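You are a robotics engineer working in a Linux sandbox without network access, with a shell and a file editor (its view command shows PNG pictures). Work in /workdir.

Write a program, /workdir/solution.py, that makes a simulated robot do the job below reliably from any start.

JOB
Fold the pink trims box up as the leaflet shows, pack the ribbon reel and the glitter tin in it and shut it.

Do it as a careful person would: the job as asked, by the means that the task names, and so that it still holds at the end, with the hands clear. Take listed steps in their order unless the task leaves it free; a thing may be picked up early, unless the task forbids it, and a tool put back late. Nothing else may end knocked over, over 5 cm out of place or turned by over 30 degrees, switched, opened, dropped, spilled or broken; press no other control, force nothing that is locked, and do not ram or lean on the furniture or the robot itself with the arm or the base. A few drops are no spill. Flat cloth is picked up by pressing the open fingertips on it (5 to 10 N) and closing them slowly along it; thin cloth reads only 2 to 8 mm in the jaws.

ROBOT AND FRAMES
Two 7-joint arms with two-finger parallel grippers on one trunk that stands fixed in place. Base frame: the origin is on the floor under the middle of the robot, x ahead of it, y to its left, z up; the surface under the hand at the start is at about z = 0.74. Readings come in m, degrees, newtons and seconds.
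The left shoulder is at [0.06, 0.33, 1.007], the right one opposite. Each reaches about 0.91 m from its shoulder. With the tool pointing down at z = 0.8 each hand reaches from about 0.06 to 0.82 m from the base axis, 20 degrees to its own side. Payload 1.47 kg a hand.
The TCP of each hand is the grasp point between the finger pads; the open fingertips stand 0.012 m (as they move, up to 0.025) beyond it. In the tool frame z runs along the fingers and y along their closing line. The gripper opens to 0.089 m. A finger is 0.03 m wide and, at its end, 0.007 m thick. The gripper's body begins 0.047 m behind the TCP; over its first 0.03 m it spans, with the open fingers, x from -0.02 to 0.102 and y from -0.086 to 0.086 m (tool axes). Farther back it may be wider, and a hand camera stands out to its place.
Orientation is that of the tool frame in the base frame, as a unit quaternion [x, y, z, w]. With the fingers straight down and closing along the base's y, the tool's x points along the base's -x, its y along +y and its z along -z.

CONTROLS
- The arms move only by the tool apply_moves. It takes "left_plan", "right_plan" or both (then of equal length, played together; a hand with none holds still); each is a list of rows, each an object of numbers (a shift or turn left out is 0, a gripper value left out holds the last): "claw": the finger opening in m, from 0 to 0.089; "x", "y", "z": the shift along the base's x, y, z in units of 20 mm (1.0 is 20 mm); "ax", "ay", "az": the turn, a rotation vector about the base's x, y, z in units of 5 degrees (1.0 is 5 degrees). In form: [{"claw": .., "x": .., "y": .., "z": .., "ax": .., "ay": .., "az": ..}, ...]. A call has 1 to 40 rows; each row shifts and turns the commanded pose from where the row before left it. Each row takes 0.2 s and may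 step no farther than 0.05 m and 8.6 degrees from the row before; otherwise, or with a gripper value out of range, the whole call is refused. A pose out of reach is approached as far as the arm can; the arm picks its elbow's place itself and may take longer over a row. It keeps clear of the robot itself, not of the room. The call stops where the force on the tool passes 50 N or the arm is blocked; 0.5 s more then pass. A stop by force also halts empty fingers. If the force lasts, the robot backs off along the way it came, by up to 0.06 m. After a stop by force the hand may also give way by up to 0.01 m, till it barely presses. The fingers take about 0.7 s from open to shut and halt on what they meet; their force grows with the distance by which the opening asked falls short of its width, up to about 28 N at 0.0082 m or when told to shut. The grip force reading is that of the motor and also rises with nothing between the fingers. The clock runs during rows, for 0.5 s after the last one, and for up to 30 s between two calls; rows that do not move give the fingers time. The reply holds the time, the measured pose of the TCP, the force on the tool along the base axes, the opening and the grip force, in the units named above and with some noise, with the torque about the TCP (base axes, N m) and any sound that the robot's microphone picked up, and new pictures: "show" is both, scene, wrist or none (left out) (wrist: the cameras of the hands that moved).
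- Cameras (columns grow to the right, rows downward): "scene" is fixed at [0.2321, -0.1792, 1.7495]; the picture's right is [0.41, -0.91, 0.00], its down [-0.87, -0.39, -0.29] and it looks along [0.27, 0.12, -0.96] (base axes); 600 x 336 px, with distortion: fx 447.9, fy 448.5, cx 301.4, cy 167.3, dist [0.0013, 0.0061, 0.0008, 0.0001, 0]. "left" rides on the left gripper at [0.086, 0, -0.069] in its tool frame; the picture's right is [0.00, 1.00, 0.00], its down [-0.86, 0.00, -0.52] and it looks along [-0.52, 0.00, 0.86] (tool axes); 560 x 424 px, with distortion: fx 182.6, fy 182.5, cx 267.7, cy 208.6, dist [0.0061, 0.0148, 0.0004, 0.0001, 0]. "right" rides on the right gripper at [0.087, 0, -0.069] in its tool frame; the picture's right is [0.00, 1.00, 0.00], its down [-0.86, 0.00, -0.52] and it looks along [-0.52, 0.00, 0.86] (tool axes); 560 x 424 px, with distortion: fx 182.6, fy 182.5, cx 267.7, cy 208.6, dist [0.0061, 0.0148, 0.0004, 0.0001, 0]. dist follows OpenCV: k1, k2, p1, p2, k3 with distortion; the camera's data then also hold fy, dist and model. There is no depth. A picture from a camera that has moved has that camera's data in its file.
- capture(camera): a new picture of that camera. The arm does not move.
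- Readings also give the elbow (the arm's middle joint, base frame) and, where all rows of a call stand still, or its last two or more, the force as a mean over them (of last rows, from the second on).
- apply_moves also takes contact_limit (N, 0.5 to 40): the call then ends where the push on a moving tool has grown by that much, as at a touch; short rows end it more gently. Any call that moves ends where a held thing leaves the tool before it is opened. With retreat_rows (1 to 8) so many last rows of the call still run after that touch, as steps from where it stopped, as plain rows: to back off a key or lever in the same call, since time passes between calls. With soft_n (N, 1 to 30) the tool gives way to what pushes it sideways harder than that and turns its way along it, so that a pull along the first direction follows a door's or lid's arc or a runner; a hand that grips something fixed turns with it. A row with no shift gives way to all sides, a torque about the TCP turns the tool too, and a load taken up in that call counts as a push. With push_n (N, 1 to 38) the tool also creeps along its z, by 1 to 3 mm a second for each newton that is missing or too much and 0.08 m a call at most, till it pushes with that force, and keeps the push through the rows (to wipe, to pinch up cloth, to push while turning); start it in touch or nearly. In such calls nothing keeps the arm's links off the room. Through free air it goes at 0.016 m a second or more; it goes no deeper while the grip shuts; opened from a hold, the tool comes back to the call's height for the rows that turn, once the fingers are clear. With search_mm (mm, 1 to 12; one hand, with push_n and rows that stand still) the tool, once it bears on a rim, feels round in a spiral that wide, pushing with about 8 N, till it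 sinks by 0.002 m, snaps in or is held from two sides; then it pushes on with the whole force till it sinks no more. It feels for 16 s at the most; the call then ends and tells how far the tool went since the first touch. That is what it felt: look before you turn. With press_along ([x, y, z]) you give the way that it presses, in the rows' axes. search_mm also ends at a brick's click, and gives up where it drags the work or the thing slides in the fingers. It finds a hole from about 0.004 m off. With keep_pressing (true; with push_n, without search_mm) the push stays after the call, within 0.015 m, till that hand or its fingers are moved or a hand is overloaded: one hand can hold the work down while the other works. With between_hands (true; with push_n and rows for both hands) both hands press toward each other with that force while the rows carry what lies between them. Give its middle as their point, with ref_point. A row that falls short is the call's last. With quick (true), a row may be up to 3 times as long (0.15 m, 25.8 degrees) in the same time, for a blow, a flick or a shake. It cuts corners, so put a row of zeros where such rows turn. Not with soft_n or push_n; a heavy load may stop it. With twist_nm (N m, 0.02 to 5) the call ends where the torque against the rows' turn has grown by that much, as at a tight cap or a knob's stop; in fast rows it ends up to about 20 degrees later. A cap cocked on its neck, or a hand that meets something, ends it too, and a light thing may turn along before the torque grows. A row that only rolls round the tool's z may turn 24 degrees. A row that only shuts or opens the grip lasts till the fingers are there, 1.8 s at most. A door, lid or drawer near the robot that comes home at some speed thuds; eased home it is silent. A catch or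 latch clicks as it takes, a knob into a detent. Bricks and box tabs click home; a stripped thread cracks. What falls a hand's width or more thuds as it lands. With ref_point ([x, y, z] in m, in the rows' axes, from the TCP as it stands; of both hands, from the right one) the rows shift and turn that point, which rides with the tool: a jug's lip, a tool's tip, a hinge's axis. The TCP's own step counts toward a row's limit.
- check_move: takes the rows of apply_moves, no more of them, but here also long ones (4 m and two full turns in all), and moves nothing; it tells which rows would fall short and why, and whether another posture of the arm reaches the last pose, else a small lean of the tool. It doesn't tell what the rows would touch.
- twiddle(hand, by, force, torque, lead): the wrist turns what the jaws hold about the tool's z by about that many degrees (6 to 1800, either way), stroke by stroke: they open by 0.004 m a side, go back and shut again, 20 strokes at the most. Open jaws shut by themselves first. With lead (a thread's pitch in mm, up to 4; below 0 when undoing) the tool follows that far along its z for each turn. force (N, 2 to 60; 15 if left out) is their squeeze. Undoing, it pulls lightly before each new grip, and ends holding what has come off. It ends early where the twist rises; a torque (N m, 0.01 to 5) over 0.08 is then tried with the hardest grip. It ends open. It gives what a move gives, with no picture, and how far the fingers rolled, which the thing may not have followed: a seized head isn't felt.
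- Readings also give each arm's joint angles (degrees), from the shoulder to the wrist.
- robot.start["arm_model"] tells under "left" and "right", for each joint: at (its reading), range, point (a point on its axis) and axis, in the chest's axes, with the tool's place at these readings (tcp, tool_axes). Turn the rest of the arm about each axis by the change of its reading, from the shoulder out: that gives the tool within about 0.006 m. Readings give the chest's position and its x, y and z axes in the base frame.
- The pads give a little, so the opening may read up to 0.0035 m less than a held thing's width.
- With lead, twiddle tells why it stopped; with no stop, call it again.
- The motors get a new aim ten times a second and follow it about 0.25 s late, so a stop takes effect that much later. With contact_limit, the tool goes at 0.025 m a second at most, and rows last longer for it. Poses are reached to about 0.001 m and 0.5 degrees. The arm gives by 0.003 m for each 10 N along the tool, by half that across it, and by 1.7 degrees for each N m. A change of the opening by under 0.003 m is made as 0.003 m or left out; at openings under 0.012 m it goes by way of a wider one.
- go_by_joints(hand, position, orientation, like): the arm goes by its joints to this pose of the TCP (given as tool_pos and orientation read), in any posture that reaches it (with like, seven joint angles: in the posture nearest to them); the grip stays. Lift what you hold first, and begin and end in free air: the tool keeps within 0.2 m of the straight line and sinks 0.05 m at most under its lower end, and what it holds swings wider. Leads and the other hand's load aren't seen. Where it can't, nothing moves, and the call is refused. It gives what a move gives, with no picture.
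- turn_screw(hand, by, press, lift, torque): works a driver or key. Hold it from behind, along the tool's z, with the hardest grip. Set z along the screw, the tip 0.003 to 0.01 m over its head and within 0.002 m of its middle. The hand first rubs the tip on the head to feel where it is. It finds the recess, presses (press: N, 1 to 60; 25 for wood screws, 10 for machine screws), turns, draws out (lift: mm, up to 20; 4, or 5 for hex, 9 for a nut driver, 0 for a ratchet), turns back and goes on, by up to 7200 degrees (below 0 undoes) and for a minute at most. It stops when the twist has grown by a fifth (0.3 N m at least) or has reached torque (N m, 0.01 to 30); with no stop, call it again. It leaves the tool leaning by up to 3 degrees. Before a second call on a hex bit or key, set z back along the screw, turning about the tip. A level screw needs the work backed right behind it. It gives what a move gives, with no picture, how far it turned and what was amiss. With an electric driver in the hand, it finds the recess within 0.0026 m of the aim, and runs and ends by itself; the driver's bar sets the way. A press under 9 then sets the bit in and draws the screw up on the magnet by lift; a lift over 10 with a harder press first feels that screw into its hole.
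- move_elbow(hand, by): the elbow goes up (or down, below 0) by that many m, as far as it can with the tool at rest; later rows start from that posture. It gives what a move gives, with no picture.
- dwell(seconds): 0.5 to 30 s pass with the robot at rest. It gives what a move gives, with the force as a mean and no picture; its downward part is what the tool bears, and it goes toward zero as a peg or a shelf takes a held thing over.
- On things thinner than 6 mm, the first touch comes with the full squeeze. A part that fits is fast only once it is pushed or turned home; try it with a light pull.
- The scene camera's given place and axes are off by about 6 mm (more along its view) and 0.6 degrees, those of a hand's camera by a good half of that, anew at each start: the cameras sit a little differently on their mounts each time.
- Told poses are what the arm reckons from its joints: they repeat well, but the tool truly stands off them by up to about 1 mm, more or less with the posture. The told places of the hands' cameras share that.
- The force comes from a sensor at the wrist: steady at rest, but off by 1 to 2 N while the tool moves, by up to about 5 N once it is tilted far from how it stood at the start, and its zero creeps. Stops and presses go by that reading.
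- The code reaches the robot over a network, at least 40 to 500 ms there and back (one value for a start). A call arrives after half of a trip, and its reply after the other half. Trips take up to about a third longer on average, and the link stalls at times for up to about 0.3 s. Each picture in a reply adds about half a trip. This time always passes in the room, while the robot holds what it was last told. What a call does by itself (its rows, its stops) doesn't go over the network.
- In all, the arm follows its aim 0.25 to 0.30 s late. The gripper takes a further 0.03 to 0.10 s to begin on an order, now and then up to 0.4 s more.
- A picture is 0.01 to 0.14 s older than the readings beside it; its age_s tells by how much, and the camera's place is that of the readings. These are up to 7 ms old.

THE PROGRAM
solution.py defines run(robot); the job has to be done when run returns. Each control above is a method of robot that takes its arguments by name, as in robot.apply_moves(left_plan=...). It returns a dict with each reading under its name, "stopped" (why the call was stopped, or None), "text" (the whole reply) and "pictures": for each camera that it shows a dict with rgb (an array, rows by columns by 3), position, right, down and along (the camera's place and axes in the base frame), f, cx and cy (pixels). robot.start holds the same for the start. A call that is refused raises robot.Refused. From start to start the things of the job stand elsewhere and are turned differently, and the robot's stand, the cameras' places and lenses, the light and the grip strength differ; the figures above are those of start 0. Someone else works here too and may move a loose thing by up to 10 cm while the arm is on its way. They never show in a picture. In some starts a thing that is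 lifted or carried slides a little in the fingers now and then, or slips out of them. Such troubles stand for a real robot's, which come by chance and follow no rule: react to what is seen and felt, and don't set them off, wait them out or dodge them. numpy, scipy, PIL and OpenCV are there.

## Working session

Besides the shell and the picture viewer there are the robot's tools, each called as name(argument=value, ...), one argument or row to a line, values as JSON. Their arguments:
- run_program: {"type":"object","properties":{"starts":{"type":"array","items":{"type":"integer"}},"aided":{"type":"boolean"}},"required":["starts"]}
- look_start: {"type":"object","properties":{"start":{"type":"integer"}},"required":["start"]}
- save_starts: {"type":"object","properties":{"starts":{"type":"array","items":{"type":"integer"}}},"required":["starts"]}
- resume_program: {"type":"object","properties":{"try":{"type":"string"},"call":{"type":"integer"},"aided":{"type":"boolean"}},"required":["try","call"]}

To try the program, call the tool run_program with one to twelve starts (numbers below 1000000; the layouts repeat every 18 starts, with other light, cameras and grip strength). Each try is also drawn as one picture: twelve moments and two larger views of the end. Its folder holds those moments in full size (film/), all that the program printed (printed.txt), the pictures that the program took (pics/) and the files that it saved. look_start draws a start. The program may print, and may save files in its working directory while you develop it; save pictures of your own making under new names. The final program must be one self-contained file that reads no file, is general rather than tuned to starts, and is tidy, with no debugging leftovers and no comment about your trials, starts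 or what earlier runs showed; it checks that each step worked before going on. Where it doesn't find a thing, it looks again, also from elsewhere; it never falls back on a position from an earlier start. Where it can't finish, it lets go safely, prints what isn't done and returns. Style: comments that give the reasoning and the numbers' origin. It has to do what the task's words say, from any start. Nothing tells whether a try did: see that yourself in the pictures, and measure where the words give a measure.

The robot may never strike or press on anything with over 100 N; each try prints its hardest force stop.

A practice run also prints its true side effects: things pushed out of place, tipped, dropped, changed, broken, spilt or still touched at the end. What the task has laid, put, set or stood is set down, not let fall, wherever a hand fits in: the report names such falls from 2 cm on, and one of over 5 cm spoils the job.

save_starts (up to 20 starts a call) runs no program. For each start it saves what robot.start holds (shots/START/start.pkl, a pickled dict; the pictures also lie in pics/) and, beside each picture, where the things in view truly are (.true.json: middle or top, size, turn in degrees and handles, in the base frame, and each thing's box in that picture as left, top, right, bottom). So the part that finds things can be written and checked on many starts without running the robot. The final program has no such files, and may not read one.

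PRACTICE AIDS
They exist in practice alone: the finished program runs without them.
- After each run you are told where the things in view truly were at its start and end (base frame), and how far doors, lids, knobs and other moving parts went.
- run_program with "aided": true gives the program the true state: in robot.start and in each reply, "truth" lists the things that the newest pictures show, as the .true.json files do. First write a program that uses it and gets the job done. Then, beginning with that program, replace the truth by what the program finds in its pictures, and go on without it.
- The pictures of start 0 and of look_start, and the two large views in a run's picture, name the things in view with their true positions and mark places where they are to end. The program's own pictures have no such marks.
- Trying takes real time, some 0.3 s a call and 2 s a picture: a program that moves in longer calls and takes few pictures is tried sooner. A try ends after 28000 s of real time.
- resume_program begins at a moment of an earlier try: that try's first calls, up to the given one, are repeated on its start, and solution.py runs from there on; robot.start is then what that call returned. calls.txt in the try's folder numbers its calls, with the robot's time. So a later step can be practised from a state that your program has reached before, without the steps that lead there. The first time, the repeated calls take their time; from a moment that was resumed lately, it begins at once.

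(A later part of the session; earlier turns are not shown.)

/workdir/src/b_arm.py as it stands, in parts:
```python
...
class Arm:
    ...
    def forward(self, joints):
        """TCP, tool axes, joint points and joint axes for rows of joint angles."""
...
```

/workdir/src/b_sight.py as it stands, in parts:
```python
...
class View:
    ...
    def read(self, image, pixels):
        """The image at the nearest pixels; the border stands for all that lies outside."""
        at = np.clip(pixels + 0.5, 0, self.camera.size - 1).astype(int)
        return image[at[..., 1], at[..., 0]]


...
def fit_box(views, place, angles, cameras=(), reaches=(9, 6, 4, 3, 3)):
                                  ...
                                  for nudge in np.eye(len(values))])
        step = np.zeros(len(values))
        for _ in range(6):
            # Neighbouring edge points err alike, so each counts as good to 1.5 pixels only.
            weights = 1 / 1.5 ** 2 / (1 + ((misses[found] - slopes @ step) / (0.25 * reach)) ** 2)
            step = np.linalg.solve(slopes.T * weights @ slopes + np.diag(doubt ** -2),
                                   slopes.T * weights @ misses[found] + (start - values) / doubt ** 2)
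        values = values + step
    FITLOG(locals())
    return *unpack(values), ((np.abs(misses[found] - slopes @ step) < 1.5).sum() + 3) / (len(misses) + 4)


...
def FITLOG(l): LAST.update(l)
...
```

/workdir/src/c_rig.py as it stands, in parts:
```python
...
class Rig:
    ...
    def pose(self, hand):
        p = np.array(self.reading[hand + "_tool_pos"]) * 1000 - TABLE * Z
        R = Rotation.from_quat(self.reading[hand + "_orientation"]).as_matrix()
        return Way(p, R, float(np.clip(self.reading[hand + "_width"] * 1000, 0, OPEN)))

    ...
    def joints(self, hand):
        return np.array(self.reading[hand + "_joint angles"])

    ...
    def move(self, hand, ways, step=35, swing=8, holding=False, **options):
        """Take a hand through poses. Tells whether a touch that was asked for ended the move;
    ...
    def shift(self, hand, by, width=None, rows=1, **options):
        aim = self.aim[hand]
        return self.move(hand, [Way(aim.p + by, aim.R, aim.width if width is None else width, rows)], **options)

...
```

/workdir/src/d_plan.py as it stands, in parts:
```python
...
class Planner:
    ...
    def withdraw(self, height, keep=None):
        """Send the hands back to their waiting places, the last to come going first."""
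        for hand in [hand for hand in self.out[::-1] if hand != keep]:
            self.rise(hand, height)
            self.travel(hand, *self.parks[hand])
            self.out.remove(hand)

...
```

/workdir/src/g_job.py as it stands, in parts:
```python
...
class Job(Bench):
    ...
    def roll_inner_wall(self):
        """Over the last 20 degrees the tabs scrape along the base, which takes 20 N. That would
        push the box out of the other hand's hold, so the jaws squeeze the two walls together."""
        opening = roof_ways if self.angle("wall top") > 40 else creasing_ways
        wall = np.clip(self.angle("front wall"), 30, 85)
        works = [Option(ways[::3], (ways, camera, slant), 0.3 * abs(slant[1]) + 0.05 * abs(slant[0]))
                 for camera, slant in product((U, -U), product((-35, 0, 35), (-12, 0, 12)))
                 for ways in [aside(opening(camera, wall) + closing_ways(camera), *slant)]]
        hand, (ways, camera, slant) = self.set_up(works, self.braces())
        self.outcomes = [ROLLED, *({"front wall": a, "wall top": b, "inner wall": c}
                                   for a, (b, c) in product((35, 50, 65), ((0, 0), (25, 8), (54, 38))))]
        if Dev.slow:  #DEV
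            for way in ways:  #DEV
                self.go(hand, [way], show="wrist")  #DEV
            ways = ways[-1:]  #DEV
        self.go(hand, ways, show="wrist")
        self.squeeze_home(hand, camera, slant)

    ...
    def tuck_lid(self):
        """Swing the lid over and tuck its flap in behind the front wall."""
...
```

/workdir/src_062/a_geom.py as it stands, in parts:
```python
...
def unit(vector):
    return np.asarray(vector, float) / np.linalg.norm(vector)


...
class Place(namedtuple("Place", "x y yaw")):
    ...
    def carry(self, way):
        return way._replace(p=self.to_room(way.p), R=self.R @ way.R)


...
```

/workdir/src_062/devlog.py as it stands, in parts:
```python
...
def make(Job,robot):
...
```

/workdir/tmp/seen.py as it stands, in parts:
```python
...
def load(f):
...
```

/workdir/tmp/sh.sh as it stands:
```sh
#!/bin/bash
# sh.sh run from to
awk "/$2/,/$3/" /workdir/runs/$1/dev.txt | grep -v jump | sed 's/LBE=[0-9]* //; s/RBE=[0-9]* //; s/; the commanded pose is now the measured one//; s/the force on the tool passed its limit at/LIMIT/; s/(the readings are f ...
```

```bash
cd /workdir; cat > tmp/build.py <<'EOF'
import re,sys
out=[]
for name in "a_geom b_arm b_sight c_rig d_plan e_moves f_bench g_job".split():
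    lines=[]
    for line in open(f'/workdir/src/{name}.py').read().split('\n'):
        if line.strip()=='#DEV': break
        if re.match(r'from \w+ import \*',line) or line.rstrip().endswith('#DEV') or line.strip()=='FITLOG(locals())': continue
        lines.append(line.replace(', show="wrist"',''))
    out.append('\n'.join(lines).strip('\n'))
text='\n\n\n'.join(out)+'\n'
open(sys.argv[1] if len(sys.argv)>1 else '/workdir/tmp/built.py','w').write(text)
print(text.count('\n'),'lines')
EOF
python tmp/build.py; python -m pyflakes tmp/built.py 2>&1 | head; grep -n "Dev\|SAY\|LOG\|show=" tmp/built.py; tmp/sh.sh 063_start6 "shut the lid" "end" 220 | head -120
```

```text
1761 lines
python3.13: No module named pyflakes
#387 ===== shut the lid 0 real 1204 sim 918
#387 plan right hinge[ 0.  71.5] along[-1.  0.] cam[-1.  0.] score 22 spare 32 hold [ 91.5 -18.   32. ] z[  0.  69. -72.] x[  0. -72. -69.]
#389   l tip[ 368.2 -313.2  217.8] e[ 0.2 -0.   0.1] F[-0.6 -0.1 -0.1] w36
#391 glance 524 -77 158.4 share 0.85/165 err[ 1.3 -1.6] 0.2
#392   l tip[ 94.5 -17.8  76.7] e[-0.   0.3 -0.3] F[-1.6  0.2 -0.4] w36
#393   l tip[ 94.2 -18.2  32. ] e[-0.3 -0.2 -0. ] F[-1.5 -0.5 -0.3] w36
#394   l tip[ 91.6 -18.1  31.5] e[ 0.2 -0.3 -0.4] F[-0.8 -0.3 -0.3] w3
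#396 glance 527 -80 157.6 share 0.86/165 err[-2.6  0.4] -0.5
#397   r tip[ -3.9 222.1 117.2] e[-0.3  0.   0. ] F[-0.2 -0.2  0.7] w89
#398   r tip[ -4.3 241.   63.3] e[-0.6 -0.3 -0.1] F[ 0.  -0.1  0.6] w89
#399   r tip[ -4.2 225.2  16.5] e[-0.4  0.1  0.1] F[-0.4  0.1  0.5] w89
#400   r tip[ -4.3 223.1   9.5] e[-0.6  0.2  0.5] F[-0.1 -0.2  1. ] w89
#401   r tip[ -4.  223.2   9.2] e[-0.2  0.2  0.8] F[ 0.4 -0.   3.3] w89
#402   r tip[ -4.  214.5   9.2] e[-0.4  1.4  0.2] F[-0.5  3.3  1.8] w89
#403   r tip[  0.2  29.3 191.1] e[ 0.2 -0.3  0.3] F[-0.3  0.6  0.3] w89
#404   r tip[ -0.1 -56.8 130.5] e[-0.2 -0.  -0.3] F[-0.7  0.8  1.3] w89 BW=90 FW=90 IW=98 LFE=90 LLW=99 LS=89 lid=45 LF=76 RLW=99 RS=90 WT=82 box[ 1.4 -0.7]
#405   r tip[  0.7 -38.5 132.9] e[0.6 0.5 0.3] F[-0.4  0.4  2. ] w89 BW=90 FW=90 IW=98 LFE=90 LLW=99 LS=89 lid=44 LF=76 RLW=99 RS=90 WT=82 box[1.4 0.1]
#406   r tip[  0.1 -12.8 122. ] e[ 0.1 -0.7  0.8] F[ 0.1 -0.7  3. ] w32 BW=88 FW=90 IW=98 LFE=90 LLW=99 LS=89 lid=48 LF=122 RLW=99 RS=90 WT=82 box[1.6 0.7]
#407   l tip[ 94.  -17.9  31.1] e[-0.2  0.1 -0.6] F[-1.2 -0.3 -0.4] w24
#408   l tip[ 94.6 -67.   81.7] e[ 0.2 -0.2 -0.2] F[-1.1 -0.  -0.2] w24
#409   l tip[  95.  -186.3  121.8] e[ 0.6  0.3 -0.1] F[-1.4 -0.1 -0.5] w24
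#411   r tip[ -0.  -24.1 102.9] e[-0.2 -0.   0.6] F[ 0.1 -0.9  2.7] w32 BW=89 FW=90 IW=98 LFE=90 LLW=99 LS=89 lid=59 LF=121 RLW=99 RS=90 WT=82 box[1.6 2.7]
#412   r tip[ -0.4 -29.9  87.3] e[-0.3  6.2 14.6] F[-0.9 -0.7  2.2] w32 BW=90 FW=90 IW=98 LFE=90 LLW=99 LS=89 lid=67 LF=115 RLW=99 RS=90 WT=82 box[1.7 7.4] :: right hand out of reach, approached as far as the arm can: ro
#427 ===== shut the lid 1 real 1336 sim 1006
#427   place [524.6  30.  180. ] spare 1, here 17
#427   place [524.6  30.  160. ] spare 0, here 17
#427   place [524.6 -15.  180. ] spare 35, here 17
#427 plan left  score 30 spare 35
#429   l tip[ 372.8 -312.1  218.4] e[ 0.2 -0.1 -0.4] F[-0.1 -0.  -0.3] w46
#431 glance 519 -79 157.5 share 0.96/156 err[ 0.8 -0.4] 0.1
#432   l tip[ 94.5   0.2 241.4] e[ 0.   0.2 -0.5] F[-0.4  0.1 -0.1] w46
#433   l tip[94.3  0.1 72.6] e[-0.2  0.1 -0.3] F[-0.4  0.   0.1] w46
#434   l tip[94.8  0.1 27.6] e[ 0.3  0.1 -0.3] F[-0.   0.1  0.1] w46
#435   l tip[92.   0.4 27.7] e[ 0.5  0.4 -0.1] F[-0.1 -0.3 -0.1] w3
#436   l tip[104.7 -27.4  27.8] e[ 0.1 -0.2 -0.4] F[-0.2  0.4 -0.2] w3
#437   l tip[91.4 -0.  29.2] e[-0.1 -0.  -0.3] F[ 0.1  0.1 -0.2] w46
#438   l tip[ 91.6  -0.4 241.9] e[ 0.2 -0.4 -0.4] F[ 0.2 -0.3 -0.6] w46
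#441   l tip[ 224.3 -365.1  230.2] e[-0.3 -0.1  0.3] F[-0.   0.2 -0.2] w89
#443 survey 524 -18 180.1 share 0.86/378 err[1.1 3. ] 0.1 | FW=81/90 WT=80/82 IW=99/98 BW=42/46 lid=41/34 LF=74/77 RS=91/90 RLW=95/99 RBE=88/89 RFE=90/? LS=88/89 LLW=97/99 LBE=88/88 LFE=90/?
#443 plan right hinge[ 0.  71.5] along[-1.  0.] cam[-1.  0.] score 24 spare 35 hold [ 91.5 -18.   32. ] z[  0.  69. -72.] x[  0. -72. -69.]
#445   l tip[ 223.2 -368.5  217.6] e[ 0.   0.  -0.1] F[-0.1  0.3  0.1] w36
#447 glance 527 -13 180.0 share 0.92/129 err[-1.5 -2. ] -0.0
#448   l tip[ 93.5 -17.8  76.6] e[-0.9  0.2 -0.4] F[-1.1  0.4 -0.6] w36
#449   l tip[ 94.7 -18.   31.5] e[ 0.3  0.1 -0.4] F[-1.   0.4 -0.4] w36
#450   l tip[ 91.7 -17.9  31.5] e[ 0.3 -0.  -0.3] F[-0.5  0.3 -0.4] w3
#452 glance 529 -16 180.6 share 0.79/196 err[-2.4  1.5] 0.6
#453   r tip[ -3.4 222.4 250.4] e[0.2 0.4 0.4] F[0.2 0.1 0.7] w88
#454   r tip[ -0.  -39.2 147.3] e[-0.2  0.4  0.2] F[-0.2  0.4  1. ] w88
#455   r tip[  0.5 -56.4 130.7] e[0.5 0.4 0.1] F[0.9 1.2 1.5] w88 BW=82 FW=90 IW=98 LLW=99 LS=89 lid=56 LF=77 RLW=99 RS=90 WT=82 box[ 1.5 -1. ]
#456   r tip[  0.2 -39.1 132.6] e[ 0.3 -0.   0.2] F[0.5 0.2 1.7] w88 BW=82 FW=90 IW=98 LFE=90 LLW=99 LS=89 lid=56 LF=76 RLW=99 RS=90 WT=82 box[ 1.5 -1. ]
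#457   r tip[  0.2 -12.9 122.2] e[ 0.  -0.8  1. ] F[ 0.3 -2.1  3. ] w32 BW=81 FW=90 IW=98 LFE=90 LLW=99 LS=89 lid=58 LF=108 RLW=99 RS=90 WT=82 box[ 1.5 -0.1]
#458   l tip[ 93.5 -19.5  31. ] e[ 0.2 -0.  -0.5] F[-0.9  0.5 -0.7] w24
#459   l tip[ 93.2 -68.6  81.8] e[ 0.3 -0.7 -0.1] F[-1.2  0.3 -0.5] w24
#460   l tip[  92.9 -188.3  122.1] e[-0.  -0.4  0.2] F[-1.4  0.5 -0.4] w24
#462   r tip[  0.5 -23.9 102.8] e[ 0.6 -0.   0.4] F[ 0.9 -0.2  2.2] w32 BW=84 FW=90 IW=98 LFE=90 LLW=98 LS=89 lid=66 LF=102 RLW=99 RS=90 WT=82 box[1.7 6.4]
#463   r tip[  0.9 -33.   74.1] e[ 0.8  0.4 -0.1] F[-0.2  0.5  2.2] w32 BW=88 FW=90 IW=98 LFE=90 LLW=98 LS=89 lid=78 LF=95 RLW=99 RS=90 WT=82 box[ 2.1 12.4]
#464   r tip[  0.3 -68.9  71.4] e[ 0.2 -0.2  0.3] F[0.4 1.4 2.1] w89 BW=87 FW=90 IW=98 LFE=90 LLW=98 LS=89 lid=79 LF=94 RLW=99 RS=90 WT=82 box[1.  3.9]
#465   r tip[ -0.1 -80.4  43.3] e[-0.1  0.2 -0. ] F[-0.4 -0.2  2.4] w89 BW=87 FW=90 IW=98 LFE=90 LLW=98 LS=89 lid=89 LF=90 RLW=99 RS=90 WT=82 box[ 2.1 -6. ]
#466   r tip[ -0.1 -80.6  31.9] e[-0.1  0.2  0.4] F[ 0.3 -0.   2.1] w89 BW=88 FW=90 IW=98 LFE=90 LLW=98 LS=90 lid=95 LF=85 RLW=99 RS=90 WT=82 box[ 2.1 -5.5]
#470   r tip[  0.4 -78.8  56.8] e[ 0.4 -0.   0.1] F[0.  0.8 0.5] w89 BW=88 FW=90 IW=98 LFE=90 LLW=98 LS=90 lid=95 LF=85 RLW=99 RS=90 WT=82 box[ 2.1 -5.6]
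#471   r tip[  1.6 -77.1 226. ] e[  1.7   1.7 -68.5] F[0.  0.5 0.4] w89 :: right hand out of reach, approached as far as the arm can: row 6 (row 6: the arm is stretched; short by 0.035 m and 0.0 degrees)
#472   r tip[ 22.8 -59.7 294.3] e[ 0.3 -0.2 -0.3] F[0.4 0.5 0.9] w89
#475   l tip[ 225.8 -366.9  229.8] e[ 0.1 -0.2 -0.1] F[-0.1  0.  -0.1] w89
#483 survey 527 -8 179.9 share 0.84/822 err[-0.6 -1.2] -0.3 | FW=87/90 WT=86/82 IW=104/98 BW=84/88 lid=93/95 LF=90/85 RS=89/90 RLW=90/99 RBE=86/? RFE=88/? LS=90/90 LLW=91/98 LBE=86/90 LFE=90/90 | best 88/90/90/90/90/90/9
#484 ===== end real 1584 sim 1220
```

```bash
cd /workdir; cat tmp/sh.sh; cat tmp/sum.py; python - <<'EOF'
import pickle
s=pickle.load(open('shots/0/start.pkl','rb'))
print(s['arm_model']['right']['range'], s['arm_model']['left']['range'])
EOF
```

```text
#!/bin/bash
# sh.sh run from to
awk "/$2/,/$3/" /workdir/runs/$1/dev.txt | grep -v jump | sed 's/LBE=[0-9]* //; s/RBE=[0-9]* //; s/; the commanded pose is now the measured one//; s/the force on the tool passed its limit at/LIMIT/; s/(the readings are from after the stop)//; s/stopped in row/row/; s/the held thing left the tool/LEFT/; s/ (left hand)//; s/ (right hand)//' | cut -c1-${4:-170}
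import sys,glob,re
for r in sys.argv[1:]:
  for d in sorted(glob.glob('/workdir/runs/%s*'%r),key=lambda d:int(d.split('start')[-1])):
    L=open(d+'/dev.txt').read().splitlines(); print('==',d.split('/')[-1],L[-1][:60])
    last=None
    for l in L:
        if '=====' in l:
            m=re.search(r'===== (.*) (\d) real',l)
            if m: last=m[1]
            if m and m[2]!='0': print('   ',l[:70])
        elif 'MISS' in l or 'seek' in l: print('   ',last,':',l[:150])
        elif 'survey' in l or 'glance' in l or ' lid ' in l[:10]:
            m=re.search(r'share ([\d.]+)/\d+ err\[\s*(\S+)\s+(\S+)\s*\] (\S+)',l)
            if m and (float(m[1])<0.72 or max(abs(float(m[2])),abs(float(m[3])))>(3 if 'survey' in l else 5)): print('   ',last,':',l[:110])
        elif ' discs ' in l:
            bad='ORDER' in l
            for sc,nm in re.findall(r' ([-\d.]+):(\S+)',l):
                if 'NONE' in nm: bad|=float(sc)>0.45
                else: bad|=float(sc)<0.68 or float(nm.split('~')[1])>5
            if bad: print('   ',last,':',l[:110])
    S=[l for l in L if 'survey' in l]
    if S: print('    last',S[-1][:230])
[[-175.0, 175.0], [-116.0, 118.0], [-175.0, 175.0], [-3.0, 181.0], [-175.0, 175.0], [-95.0, 178.0], [-175.0, 175.0]] [[-175.0, 175.0], [-116.0, 118.0], [-175.0, 175.0], [-3.0, 181.0], [-175.0, 175.0], [-95.0, 178.0], [-175.0, 175.0]]
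```

```bash
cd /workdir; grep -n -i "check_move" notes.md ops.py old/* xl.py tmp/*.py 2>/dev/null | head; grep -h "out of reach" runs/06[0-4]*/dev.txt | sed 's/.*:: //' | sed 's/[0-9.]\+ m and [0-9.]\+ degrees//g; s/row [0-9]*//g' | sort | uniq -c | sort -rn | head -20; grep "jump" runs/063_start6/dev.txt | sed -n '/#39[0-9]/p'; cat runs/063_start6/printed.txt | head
```

```text
     26 right hand out of reach, approached as far as the arm can:  (: the arm is stretched; short by )
     12 left hand out of reach, approached as far as the arm can:  (: the arm would meet the other arm; short by )
     10 right hand out of reach, approached as far as the arm can:  (: joint 1 at its end (1 is at the shoulder); short by )
      1 right hand out of reach, approached as far as the arm can:  (: joint 1 at its end (1 is at the shoulder); short by ) stopped in  (right hand): the held thing left
      1 #59 MISS the left hand was stopped: out of reach
      1 #569 MISS the right hand was stopped: out of reach
      1 #535 MISS the right hand was stopped: out of reach
      1 #501 MISS the right hand was stopped: out of reach
      1 #452 MISS the right hand was stopped: out of reach
      1 #416 MISS the right hand was stopped: out of reach
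      1 #413 MISS the right hand was stopped: out of reach
      1 #396 MISS the right hand was stopped: out of reach
      1 #330 MISS the left hand was stopped: out of reach
      1 #321 MISS the left hand was stopped: out of reach
      1 #313 MISS the left hand was stopped: out of reach
      1 #302 MISS the left hand was stopped: out of reach
      1 #296 MISS the left hand was stopped: out of reach
      1 #283 MISS the left hand was stopped: out of reach
      1 #277 MISS the left hand was stopped: out of reach
      1 #262 MISS the left hand was stopped: out of reach
#390   l jump [ 25  16   1 119  55  57  57]
#395   r jump [ 65 -25 -63 149 -25  38  49]
While trying to roll the inner wall over: the holding hand met something on its way down.
While trying to shut the lid: the right hand was stopped: out of reach.
The box is folded, packed and shut.
```

```bash
cd /workdir; sed -n '/#395/,/#413/p' runs/063_start6/dev.txt | grep -E "jump|out of reach" | cut -c1-420; ls runs/063_start6; ls runs/063_start6/state; grep -n "#412\|^412" runs/063_start6/calls.txt | cut -c1-300; sed -n '393,398p' runs/063_start6/calls.txt | cut -c1-300
```

```text
#395   r jump [ 65 -25 -63 149 -25  38  49]
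#410   l jump [ -4 -49   0 153   0  76  -5]
#412   r tip[ -0.4 -29.9  87.3] e[-0.3  6.2 14.6] F[-0.9 -0.7  2.2] w32 BW=90 FW=90 IW=98 LBE=90 LFE=90 LLW=99 LS=89 lid=67 LF=115 RLW=99 RS=90 WT=82 box[1.7 7.4] :: right hand out of reach, approached as far as the arm can: row 4 (row 4: joint 1 at its end (1 is at the shoulder); short by 0.005 m and 2.0 degrees) stopped in row 5 (right hand): the held thing left
#413   r tip[ -0.3 -29.9  87.6] e[-0.3  6.3 14.9] F[-0.4 -0.1  1.8] w32 BW=90 FW=90 IW=98 LBE=90 LFE=90 LLW=99 LS=89 lid=67 LF=114 RLW=99 RS=90 WT=82 box[1.7 7.4] :: right hand out of reach, approached as far as the arm can: row 1 (row 1: joint 1 at its end (1 is at the shoulder); short by 0.008 m and 4.0 degrees)
calls.txt
dev.txt
film
film.png
pics
printed.txt
seen
solution.py
state
000.pkl
027.pkl
058.pkl
101.pkl
124.pkl
147.pkl
170.pkl
193.pkl
220.pkl
231.pkl
256.pkl
288.pkl
318.pkl
345.pkl
366.pkl
387.pkl
427.pkl
412:412 973.1 s apply_moves
393 931.4 s apply_moves
394 934.7 s apply_moves
395 938.0 s go_by_joints
396 938.4 s capture
397 939.7 s apply_moves
398 941.2 s apply_moves
```

```bash
cd /workdir; cat > tmp/j1.py <<'EOF'
import glob,re,collections
C=collections.Counter()
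for d in sorted(glob.glob('/workdir/runs/0[56]*')):
    try: L=open(d+'/dev.txt').read().splitlines()
    except: continue
    last={}; step=''
    for l in L:
        m=re.search(r'===== (.*) (\d) real',l)
        if m: step=m[1]
        m=re.match(r'#\d+\s+([lr]) jump \[(.*?)\]',l)
        if m:
            j=list(map(int,m[2].split())); last[m[1]]=j
            if abs(j[2])>50: C[(step,m[1],j[2]>0)]+=1; 
            if abs(j[2])>50 and 'shut' in step: print(d[-11:],step,m[1],j)
        if 'at its end' in l: print('   FAIL',d[-11:],step,l.split()[1],last.get(l.split()[1]),re.findall(r'joint \d at',l))
print(C)
EOF
python tmp/j1.py
```

```text
060_start12 shut the lid r [75, -18, -64, 145, -11, 38, 24]
/060_start8 shut the lid r [70, -24, -64, 148, -20, 40, 27]
062_start13 shut the lid r [68, -19, -66, 145, -13, 40, 17]
/062_start2 shut the lid r [62, -14, -62, 144, -5, 39, 10]
/062_start6 shut the lid r [64, -25, -63, 149, -25, 37, 50]
   FAIL /062_start6 shut the lid r [64, -25, -63, 149, -25, 37, 50] ['joint 1 at']
   FAIL /062_start6 shut the lid r [64, -25, -63, 149, -25, 37, 50] ['joint 1 at']
063_start13 shut the lid r [67, -20, -64, 146, -13, 39, 19]
063_start17 shut the lid r [76, -21, -62, 147, -17, 38, 32]
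/063_start6 shut the lid r [65, -25, -63, 149, -25, 38, 49]
   FAIL /063_start6 shut the lid r [65, -25, -63, 149, -25, 38, 49] ['joint 1 at']
   FAIL /063_start6 shut the lid r [65, -25, -63, 149, -25, 38, 49] ['joint 1 at']
   FAIL /063_start6 shut the lid r [65, -25, -63, 149, -25, 38, 49] ['joint 1 at']
/063_start8 shut the lid r [74, -20, -63, 146, -14, 38, 27]
/063_start8 shut the lid r [76, -28, -63, 143, -23, 47, 35]
   FAIL /063_start8 shut the lid r [76, -28, -63, 143, -23, 47, 35] ['joint 1 at']
   FAIL /063_start8 shut the lid r [76, -28, -63, 143, -23, 47, 35] ['joint 1 at']
/063_start8 shut the lid r [76, -27, -63, 142, -22, 47, 34]
   FAIL /063_start8 shut the lid r [76, -27, -63, 142, -22, 47, 34] ['joint 1 at']
   FAIL /063_start8 shut the lid r [76, -27, -63, 142, -22, 47, 34] ['joint 1 at']
/063_start8 shut the lid r [76, -27, -63, 142, -21, 47, 34]
   FAIL /063_start8 shut the lid r [76, -27, -63, 142, -21, 47, 34] ['joint 1 at']
   FAIL /063_start8 shut the lid r [76, -27, -63, 142, -21, 47, 34] ['joint 1 at']
Counter({('fold up the lid flap', 'r', False): 12, ('shut the lid', 'r', False): 12, ('roll the inner wall over', 'l', False): 7, ('fold up a side', 'l', False): 6, ('raise the front wall', 'l', False): 6, ('fold up a side', 'l', True): 6, ('fold up the right lid wing', 'r', False): 4, ('fold up the left lid wing', 'l', True): 3, ('crease the inner wall', 'l', False): 1, ('fold up the right lid wing', 'r', True): 1, ('raise the front wall', 'l', True): 1})
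```

```bash
cd /workdir; cat tmp/seq.py | head -60; ls tmp | tr '\n' ' '
```

```text
# offline: plan every step in turn on a layout, with drags
import sys; sys.path.insert(0,'/workdir/src')
import g_job; from g_job import *
import time,glob,json,f_bench
Dev.file=open('/dev/null','w'); Dev.keep=False
FOOT=[716,790,721,782,811,734,834,697,629,881,750,770,618,650,772,700,810,610]
class Stop(Exception): pass
def layout(n):
    T={}
    for f in glob.glob('/workdir/shots/%d/pics/*.true.json'%n):
        for q in json.load(open(f))['things']: T[q['name']]=q
    P=lambda q:Place(q['centre'][0]*1000,q['centre'][1]*1000,q['yaw'])
    class RB:
        Refused=Exception; start=pickle.load(open('/workdir/shots/%d/start.pkl'%n,'rb'))
    j=Job(RB()); j.box=P(T['pink trims box']); j.board=P(T['ribbon board']); j.room.blocks['board']=j.board,BOARD_HALF,24
    j.room.leaflet=Place(FOOT[n],j.box.y,0); j.room.table_front=min(j.board.to_room(rectangle(*BOARD_HALF,90))[:,0].min(),j.box.x-110)
    return j
out=[]
def PL(job,plan):
    out.append('%.0f'%plan.spare); raise Stop
f_bench.PLANNED=PL
def drag(self,route):
    try: odrag(self,route)
    except Stop: out[-1]='[drag %s->%d,%d,%d]'%(out[-1],*route[-1])
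    self.box=route[-1]
odrag=Bench.drag; Bench.drag=drag
for n in eval(sys.argv[1]):
    j=layout(n); t=time.time(); out.clear(); s=int(-np.sign(cos(j.box.yaw))); out.append('%d: %d,%d,%d'%(n,*j.box))
    ops=[('s1',lambda:j.fold_side(s),{named(s)+' side':77}),('s2',lambda:j.fold_side(-s),{named(-s)+' side':77})]
    ops+=[('e',partial(j.fold_ear,a,e),{'%s %s ear'%(named(a),w):85}) for a in(1,-1) for e,w in((-1,'front'),(1,'back'))]
    ops+=[('wall',j.raise_front_wall,{'front wall':42}),('roll',j.roll_inner_wall,ROLLED),('seat',j.seat_tabs,{}),('wR',partial(j.fold_wing,1),{'right lid wing':95}),('wL',partial(j.fold_wing,-1),{'left lid wing':95}),('flap',j.fold_flap,{'lid flap':77}),('lid',j.shut_lid,{})]
    for name,f,st in ops:
        out.append(name)
        try: f()
        except Stop: pass
        j.angles.update(st)
    print(' '.join(out),'t%.0f'%(time.time()-t),flush=True)
all_scene.png armov.py build.py built.py cent.py cent2.py col.py dat.py items.py j1.py left0.png left1.png m.png m2.png meet.py right0.png right1.png rnd.py rollmap.py s1.txt s2.txt scan.py scenes0.png scenes1.png scoops.py scoops.txt seen.py seq.py seqA.txt seqB.txt sh.sh sum.py t1.py t2.py t3.py v1.py v2.py v3.py v4.py v5.py v6.py 
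```

```bash
cd /workdir; cat > solution.py <<'EOF'
import sys; sys.path.insert(0,'/workdir/src')
from g_job import *
import g_job
Dev.resume=('063_start6',387)
def run(robot):
    job=make(Job,robot)
    orig=job.plan
    def plan(*a,**k):
        job.last=orig(*a,**k); return job.last
    job.plan=plan
    class Stop(Exception): pass
    def expect(): raise Stop
    job.expect_lid=expect
    try: job.tuck_lid()
    except Stop: pass
    work=job.last.work
    ways=[job.box.carry(w) for w in work.option.ways[1:]]
    rows,_=job.rig.rows(work.hand,ways,400,90)
    r=job.rig.robot.check_move(**{work.hand+'_plan':[r for r,_ in rows]})
    print(len(rows),r['text']); print({k:v for k,v in r.items() if k!='text'})
    rows,_=job.rig.rows(work.hand,ways,35,8); print(len(rows))
    # the same path 0 mm higher in free air would hit the card, so only check
    for n in range(3,len(ways)+1):
        rows,_=job.rig.rows(work.hand,ways[:n],400,90)
        r=job.rig.robot.check_move(**{work.hand+'_plan':[r for r,_ in rows]}); print(n,r['text'][:300].replace('\n',' | '))
    pickle.dump(([tuple(w) for w in ways],job.rig.joints(work.hand),tuple(job.rig.aim[work.hand])),open('path.pkl','wb'))
    job.rig.shift('left',0,24); job.rig.shift('left',-70*job.rig.pose('left').R[:,2]); job.rig.shift('left',job.box.R@[0,-120,40]); job.planner.withdraw(100,keep='right')
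    out=[]
    for w in ways:
        try: job.rig.move('right',[w._replace(width=89)])
        except Miss as m: print(m)
        print(job.rig.joints('right'), job.rig.reading['right_elbow']); out.append(job.rig.joints('right'))
    pickle.dump(out,open('joints.pkl','wb'))
EOF
```

```text
(no output)
```

resume_program(
  try="063_start6",
  call=387,
  aided=true,
)

```text
start 6: the program ran to its end; ended at 966 s after 39 calls; force stops 0; side effects: none; picture: runs/065_start6/film.png
truly, at the start (base frame, m): pink trims box middle [0.525, -0.113, 0.741], turned -157.0 degrees; ribbon reel middle [0.597, 0.185, 0.755], turned 18.0 degrees; pink trims box inside top [0.525, -0.115, 0.743], turned -157.0 degrees; glitter tin middle [0.569, 0.271, 0.754], turned 18.0 degrees; ribbon board middle [0.583, 0.228, 0.743], turned 18.0 degrees; pink trims box inner wall middle [0.464, 0.032, 0.741], turned to -0.0 degrees (shut 90.0, open 0.0); pink trims box right front ear middle [0.378, -0.069, 0.741], turned to -0.0 degrees (shut 90.0, open 0.0); pink trims box right side middle [0.416, -0.159, 0.741], turned to -0.0 degrees (shut 90.0, open 0.0); pink trims box wall top middle [0.475, 0.005, 0.741], turned to -0.0 degrees (shut 90.0, open 0.0); pink trims box left front ear middle [0.596, 0.022, 0.741], turned to -0.0 degrees (shut 90.0, open 0.0); pink trims box front wall middle [0.487, -0.023, 0.741], turned to -0.0 degrees (shut 90.0, open 0.0); pink trims box right back ear middle [0.454, -0.249, 0.741], turned to 0.0 degrees (shut 90.0, open 0.0); pink trims box back wall middle [0.563, -0.204, 0.741], turned to -0.0 degrees (shut 90.0, open 0.0); pink trims box right lid wing middle [0.501, -0.334, 0.741], turned to 0.0 degrees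 (shut 90.0, open 0.0); pink trims box left side middle [0.634, -0.068, 0.741], turned to -0.0 degrees (shut 90.0, open 0.0); pink trims box lid middle [0.599, -0.29, 0.741], turned to 0.0 degrees (shut 90.0, open 0.0)
truly, at the end (base frame, m): pink trims box middle [0.537, -0.06, 0.741], turned 158.0 degrees; ribbon reel middle [0.504, -0.047, 0.752], turned 19.0 degrees; pink trims box inside top [0.537, -0.061, 0.743], turned 158.0 degrees; glitter tin middle [0.568, -0.073, 0.751], turned 18.0 degrees; pink trims box wall top middle [0.563, 0.004, 0.795], turned to 81.5 degrees (shut 90.0, open 0.0); pink trims box inner wall middle [0.562, 0.0, 0.769], turned to 97.6 degrees (shut 90.0, open 0.0); pink trims box front wall middle [0.564, 0.007, 0.768], turned to 89.5 degrees (shut 90.0, open 0.0); pink trims box left front ear middle [0.621, -0.019, 0.769], turned to 89.6 degrees (shut 90.0, open 0.0); pink trims box right side middle [0.452, -0.025, 0.768], turned to 89.5 degrees (shut 90.0, open 0.0); pink trims box left side middle [0.623, -0.094, 0.768], turned to 88.8 degrees (shut 90.0, open 0.0); pink trims box left back ear middle [0.57, -0.148, 0.769], turned to 87.4 degrees (shut 90.0, open 0.0); pink trims box right back ear middle [0.453, -0.103, 0.768], turned to 83.6 degrees (shut 90.0, open 0.0); pink trims box back wall middle [0.501, -0.151, 0.742], turned to 0.3 degrees (shut 90.0, open 0.0); pink trims box lid middle [0.466, -0.237, 0.742], turned to -0.4 degrees (shut 90.0, open 0.0); pink trims box right lid wing middle [0.387, -0.209, 0.761], turned to 99.0 degrees (shut 90.0, open 0.0); pink trims box left lid wing middle [0.543, -0.271, 0.761], turned to 99.1 degrees (shut 90.0, open 0.0)
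truly, parts that move: pink trims box inner wall turns from 90 (shut) to 0 (open) degrees: -0 at the start, -0 to 108.8 on the way, 97.6 at the end; pink trims box right front ear turns from 90 (shut) to 0 (open) degrees: -0 at the start, -0 to 143.8 on the way, 89.6 at the end; pink trims box right side turns from 90 (shut) to 0 (open) degrees: -0 at the start, -0 to 128.5 on the way, 89.5 at the end; pink trims box wall top turns from 90 (shut) to 0 (open) degrees: -0 at the start, -0 to 97.2 on the way, 81.5 at the end; pink trims box left front ear turns from 90 (shut) to 0 (open) degrees: -0 at the start, -0 to 142 on the way, 89.6 at the end; pink trims box front wall turns from 90 (shut) to 0 (open) degrees: -0 at the start, -0 to 89.9 on the way, 89.5 at the end; pink trims box right back ear turns from 90 (shut) to 0 (open) degrees: 0 at the start, 0 to 153.4 on the way, 83.6 at the end; pink trims box back wall turns from 90 (shut) to 0 (open) degrees: -0 at the start, -0.3 to 0.3 on the way, 0.3 at the end
'shut_open': [90.0, 0.0]}, {'name': 'pink trims box right lid wing', 'centre': [0.375, -0.229, 0.761], 'handles': [[0.373, -0.241, 0.778]], 'moves': 'turns', 'axis': [0.37, 0.93, 0.0], 'pivot': [0.373, -0.224, 0.742], 'now': 99.0, 'shut_open': [90.0, 0.0]}, {'name': 'pink trims box left front ear', 'centre': [0.609, -0.039, 0.769], 'handles': [[0.587, -0.03, 0.759]], 'moves': 'turns', 'axis': [0.02, -0.01, 1.0], 'pivot': [0.636, -0.05, 0.769], 'now': 89.6, 'shut_open': [90.0, 0.0]}, {'name': 'pink trims box back wall', 'centre': [0.488, -0.17, 0.741], 'moves': 'turns', 'axis': [-0.93, 0.37, 0.0], 'pivot': [0.498, -0.146, 0.741], 'now': 0.0, 'shut_open': [90.0, 0.0]}], 'pictures': {}}
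45
3 every row is in reach
4 every row is in reach
5 every row is in reach
6 every row is in reach
7 every row is in reach
8 every row is in reach
9 every row is in reach
10 every row is in reach
11 right hand would fall short: row 20 (row 20: joint 1 at its end (1 is at the shoulder); short by 0.013 m and 6.0 degrees; another posture of the arm reaches the last pose)
12 right hand would fall short: row 20, 21, 22 (row 20: joint 1 at its end (1 is at the shoulder); short by 0.013 m and 6.0 degrees; another posture of the arm reaches the last pose)
13 right hand would fall short: row 20, 21, 22, 23, 24 (row 20: joint 1 at its end (1 is at the shoulder); short by 0.013 m and 6.0 degrees; another posture of the arm reaches the last pose)
[ 127.5  -14.9 -127.8  149.6  -27.3   17.9   51.5] [0.158, -0.3889, 1.282]
[ 114.6  -29.2 -117.4  138.8  -15.6   36.3   34.8] [0.171, -0.4601, 1.2511]
[ 104.8  -35.4 -111.7  139.8  -15.2   37.3   21.5] [0.155, -0.497, 1.2351]
[ 67.4 -33.4 -58.3 141.7 -10.3  43.4  39.2] [0.048, -0.4753, 1.267]
[ 78.2 -27.8 -79.6 151.3  -9.2  25.2  28. ] [0.0841, -0.4662, 1.2711]
[ 79.8 -25.  -67.7 142.2  -4.7  33.4  37.2] [0.0891, -0.4429, 1.2811]
[102.7 -14.5 -80.4 130.7   6.3  34.7  38.3] [0.1251, -0.3821, 1.2929]
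[ 175.3  -41.2 -126.9   86.5  -36.7   79.2   76.8] [0.2789, -0.3059, 1.2071]
[ 141.6  -35.1 -107.8  116.4  -34.9   44.6   73. ] [0.2329, -0.404, 1.2381]
[ 157.   -35.9 -116.4  103.5  -36.5   66.    76. ] [0.2541, -0.3612, 1.231]
the right hand was stopped: out of reach
[175.1 -73.1 -96.7  72.4 -72.2 112.4  88.6] [0.346, -0.3019, 1.0861]
the right hand was stopped: out of reach
[175.1 -79.4 -88.4  71.5 -80.5 118.3  89.6] [0.3509, -0.302, 1.0621]
the right hand was stopped: out of reach
[175.2 -78.1 -90.4  71.5 -78.7 116.8  89.3] [0.3501, -0.302, 1.067]
```

```bash
cd /workdir; cat > tmp/sw.py <<'EOF'
import sys; sys.path.insert(0,'/workdir/src')
from g_job import *
import glob
s=pickle.load(open('/workdir/shots/6/start.pkl','rb'))
arms={h:Arm(s,h) for h in HANDS}
def swivel(arm,j):
    _,_,P,_=arm.forward(j); S,E,W=P[0,1],P[0,3],P[0,5]
    n=unit(W-S); up=unit(Z-n*n[2]); side=np.cross(up,n); e=E-S
    return np.degrees(np.arctan2(e@side,e@up)),E
ways,j0,aim=pickle.load(open('runs/065_start6/path.pkl','rb'))
for j in [j0]+pickle.load(open('runs/065_start6/joints.pkl','rb')): print(j,'%.0f'%swivel(arms['right'],j)[0],swivel(arms['right'],j)[1])
for d in sorted(glob.glob('runs/064*'))[:12]:
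    o=''
    for l in open(d+'/joints.txt'):
        n,h,k,*j=l.split(); j=np.array(j,float); sw=swivel(arms[h],j)[0]
        if k=='J': o+='\n%s J(%d,%d):%.0f'%(h[0],j[1],j[2],sw)
        else: o+=' %s%.0f'%(h[0],sw)
    print('\n'.join(l[:150] for l in o.split('\n') if len(l)>50))
EOF
python tmp/sw.py
```

```text
[ 66.3 -21.1 -62.3 147.  -24.   39.7  50.3] -20 [  69.5 -424.4  549. ]
[ 127.5  -14.9 -127.8  149.6  -27.3   17.9   51.5] -12 [ 158.  -389.1  541.8]
[ 114.6  -29.2 -117.4  138.8  -15.6   36.3   34.8] -26 [ 170.9 -459.7  510.9]
[ 104.8  -35.4 -111.7  139.8  -15.2   37.3   21.5] -33 [ 154.8 -496.9  494.5]
[ 67.4 -33.4 -58.3 141.7 -10.3  43.4  39.2] -32 [  48.3 -474.7  526.7]
[ 78.2 -27.8 -79.6 151.3  -9.2  25.2  28. ] -28 [  84.5 -466.1  530.5]
[ 79.8 -25.  -67.7 142.2  -4.7  33.4  37.2] -25 [  89.3 -442.6  540.9]
[102.7 -14.5 -80.4 130.7   6.3  34.7  38.3] -15 [ 125.  -381.8  552.8]
[ 175.3  -41.2 -126.9   86.5  -36.7   79.2   76.8] -33 [ 279.7 -305.8  466.6]
[ 141.6  -35.1 -107.8  116.4  -34.9   44.6   73. ] -34 [ 233.6 -403.5  497.4]
[ 157.   -35.9 -116.4  103.5  -36.5   66.    76. ] -33 [ 254.2 -361.1  490.5]
[175.1 -73.1 -96.7  72.4 -72.2 112.4  88.6] -74 [ 345.8 -302.   346.2]
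[175.1 -79.4 -88.4  71.5 -80.5 118.3  89.6] -85 [ 351.4 -302.1  322.2]
[175.2 -78.1 -90.4  71.5 -78.7 116.8  89.3] -83 [ 350.4 -301.5  326.9]




l J(45,65):41 l41 l41 l41 l41 l41 l41 l41 l33 l29 l28

l J(22,64):20 l20 l21 l24 l24 l24 l24 l25 l15 l13 l4

l J(50,-61):-43 l-43 l-43 l-43 l-43 l-43 l-43 l-43 l-44 l-41 l-41
r J(24,1):-0 r-1 r-1 r-1 r-1 r-1 r-1 r-1 r-4 r-5 r-5
l J(28,-1):-0 l-0 l-0 l-1 l-1 l-1 l-0 l-0 l-7 l-7 l-6
l J(44,0):0 l-0 l-0 l-0 l-0 l-0 l-0 l-0 l-0 l6 l6 l6
```

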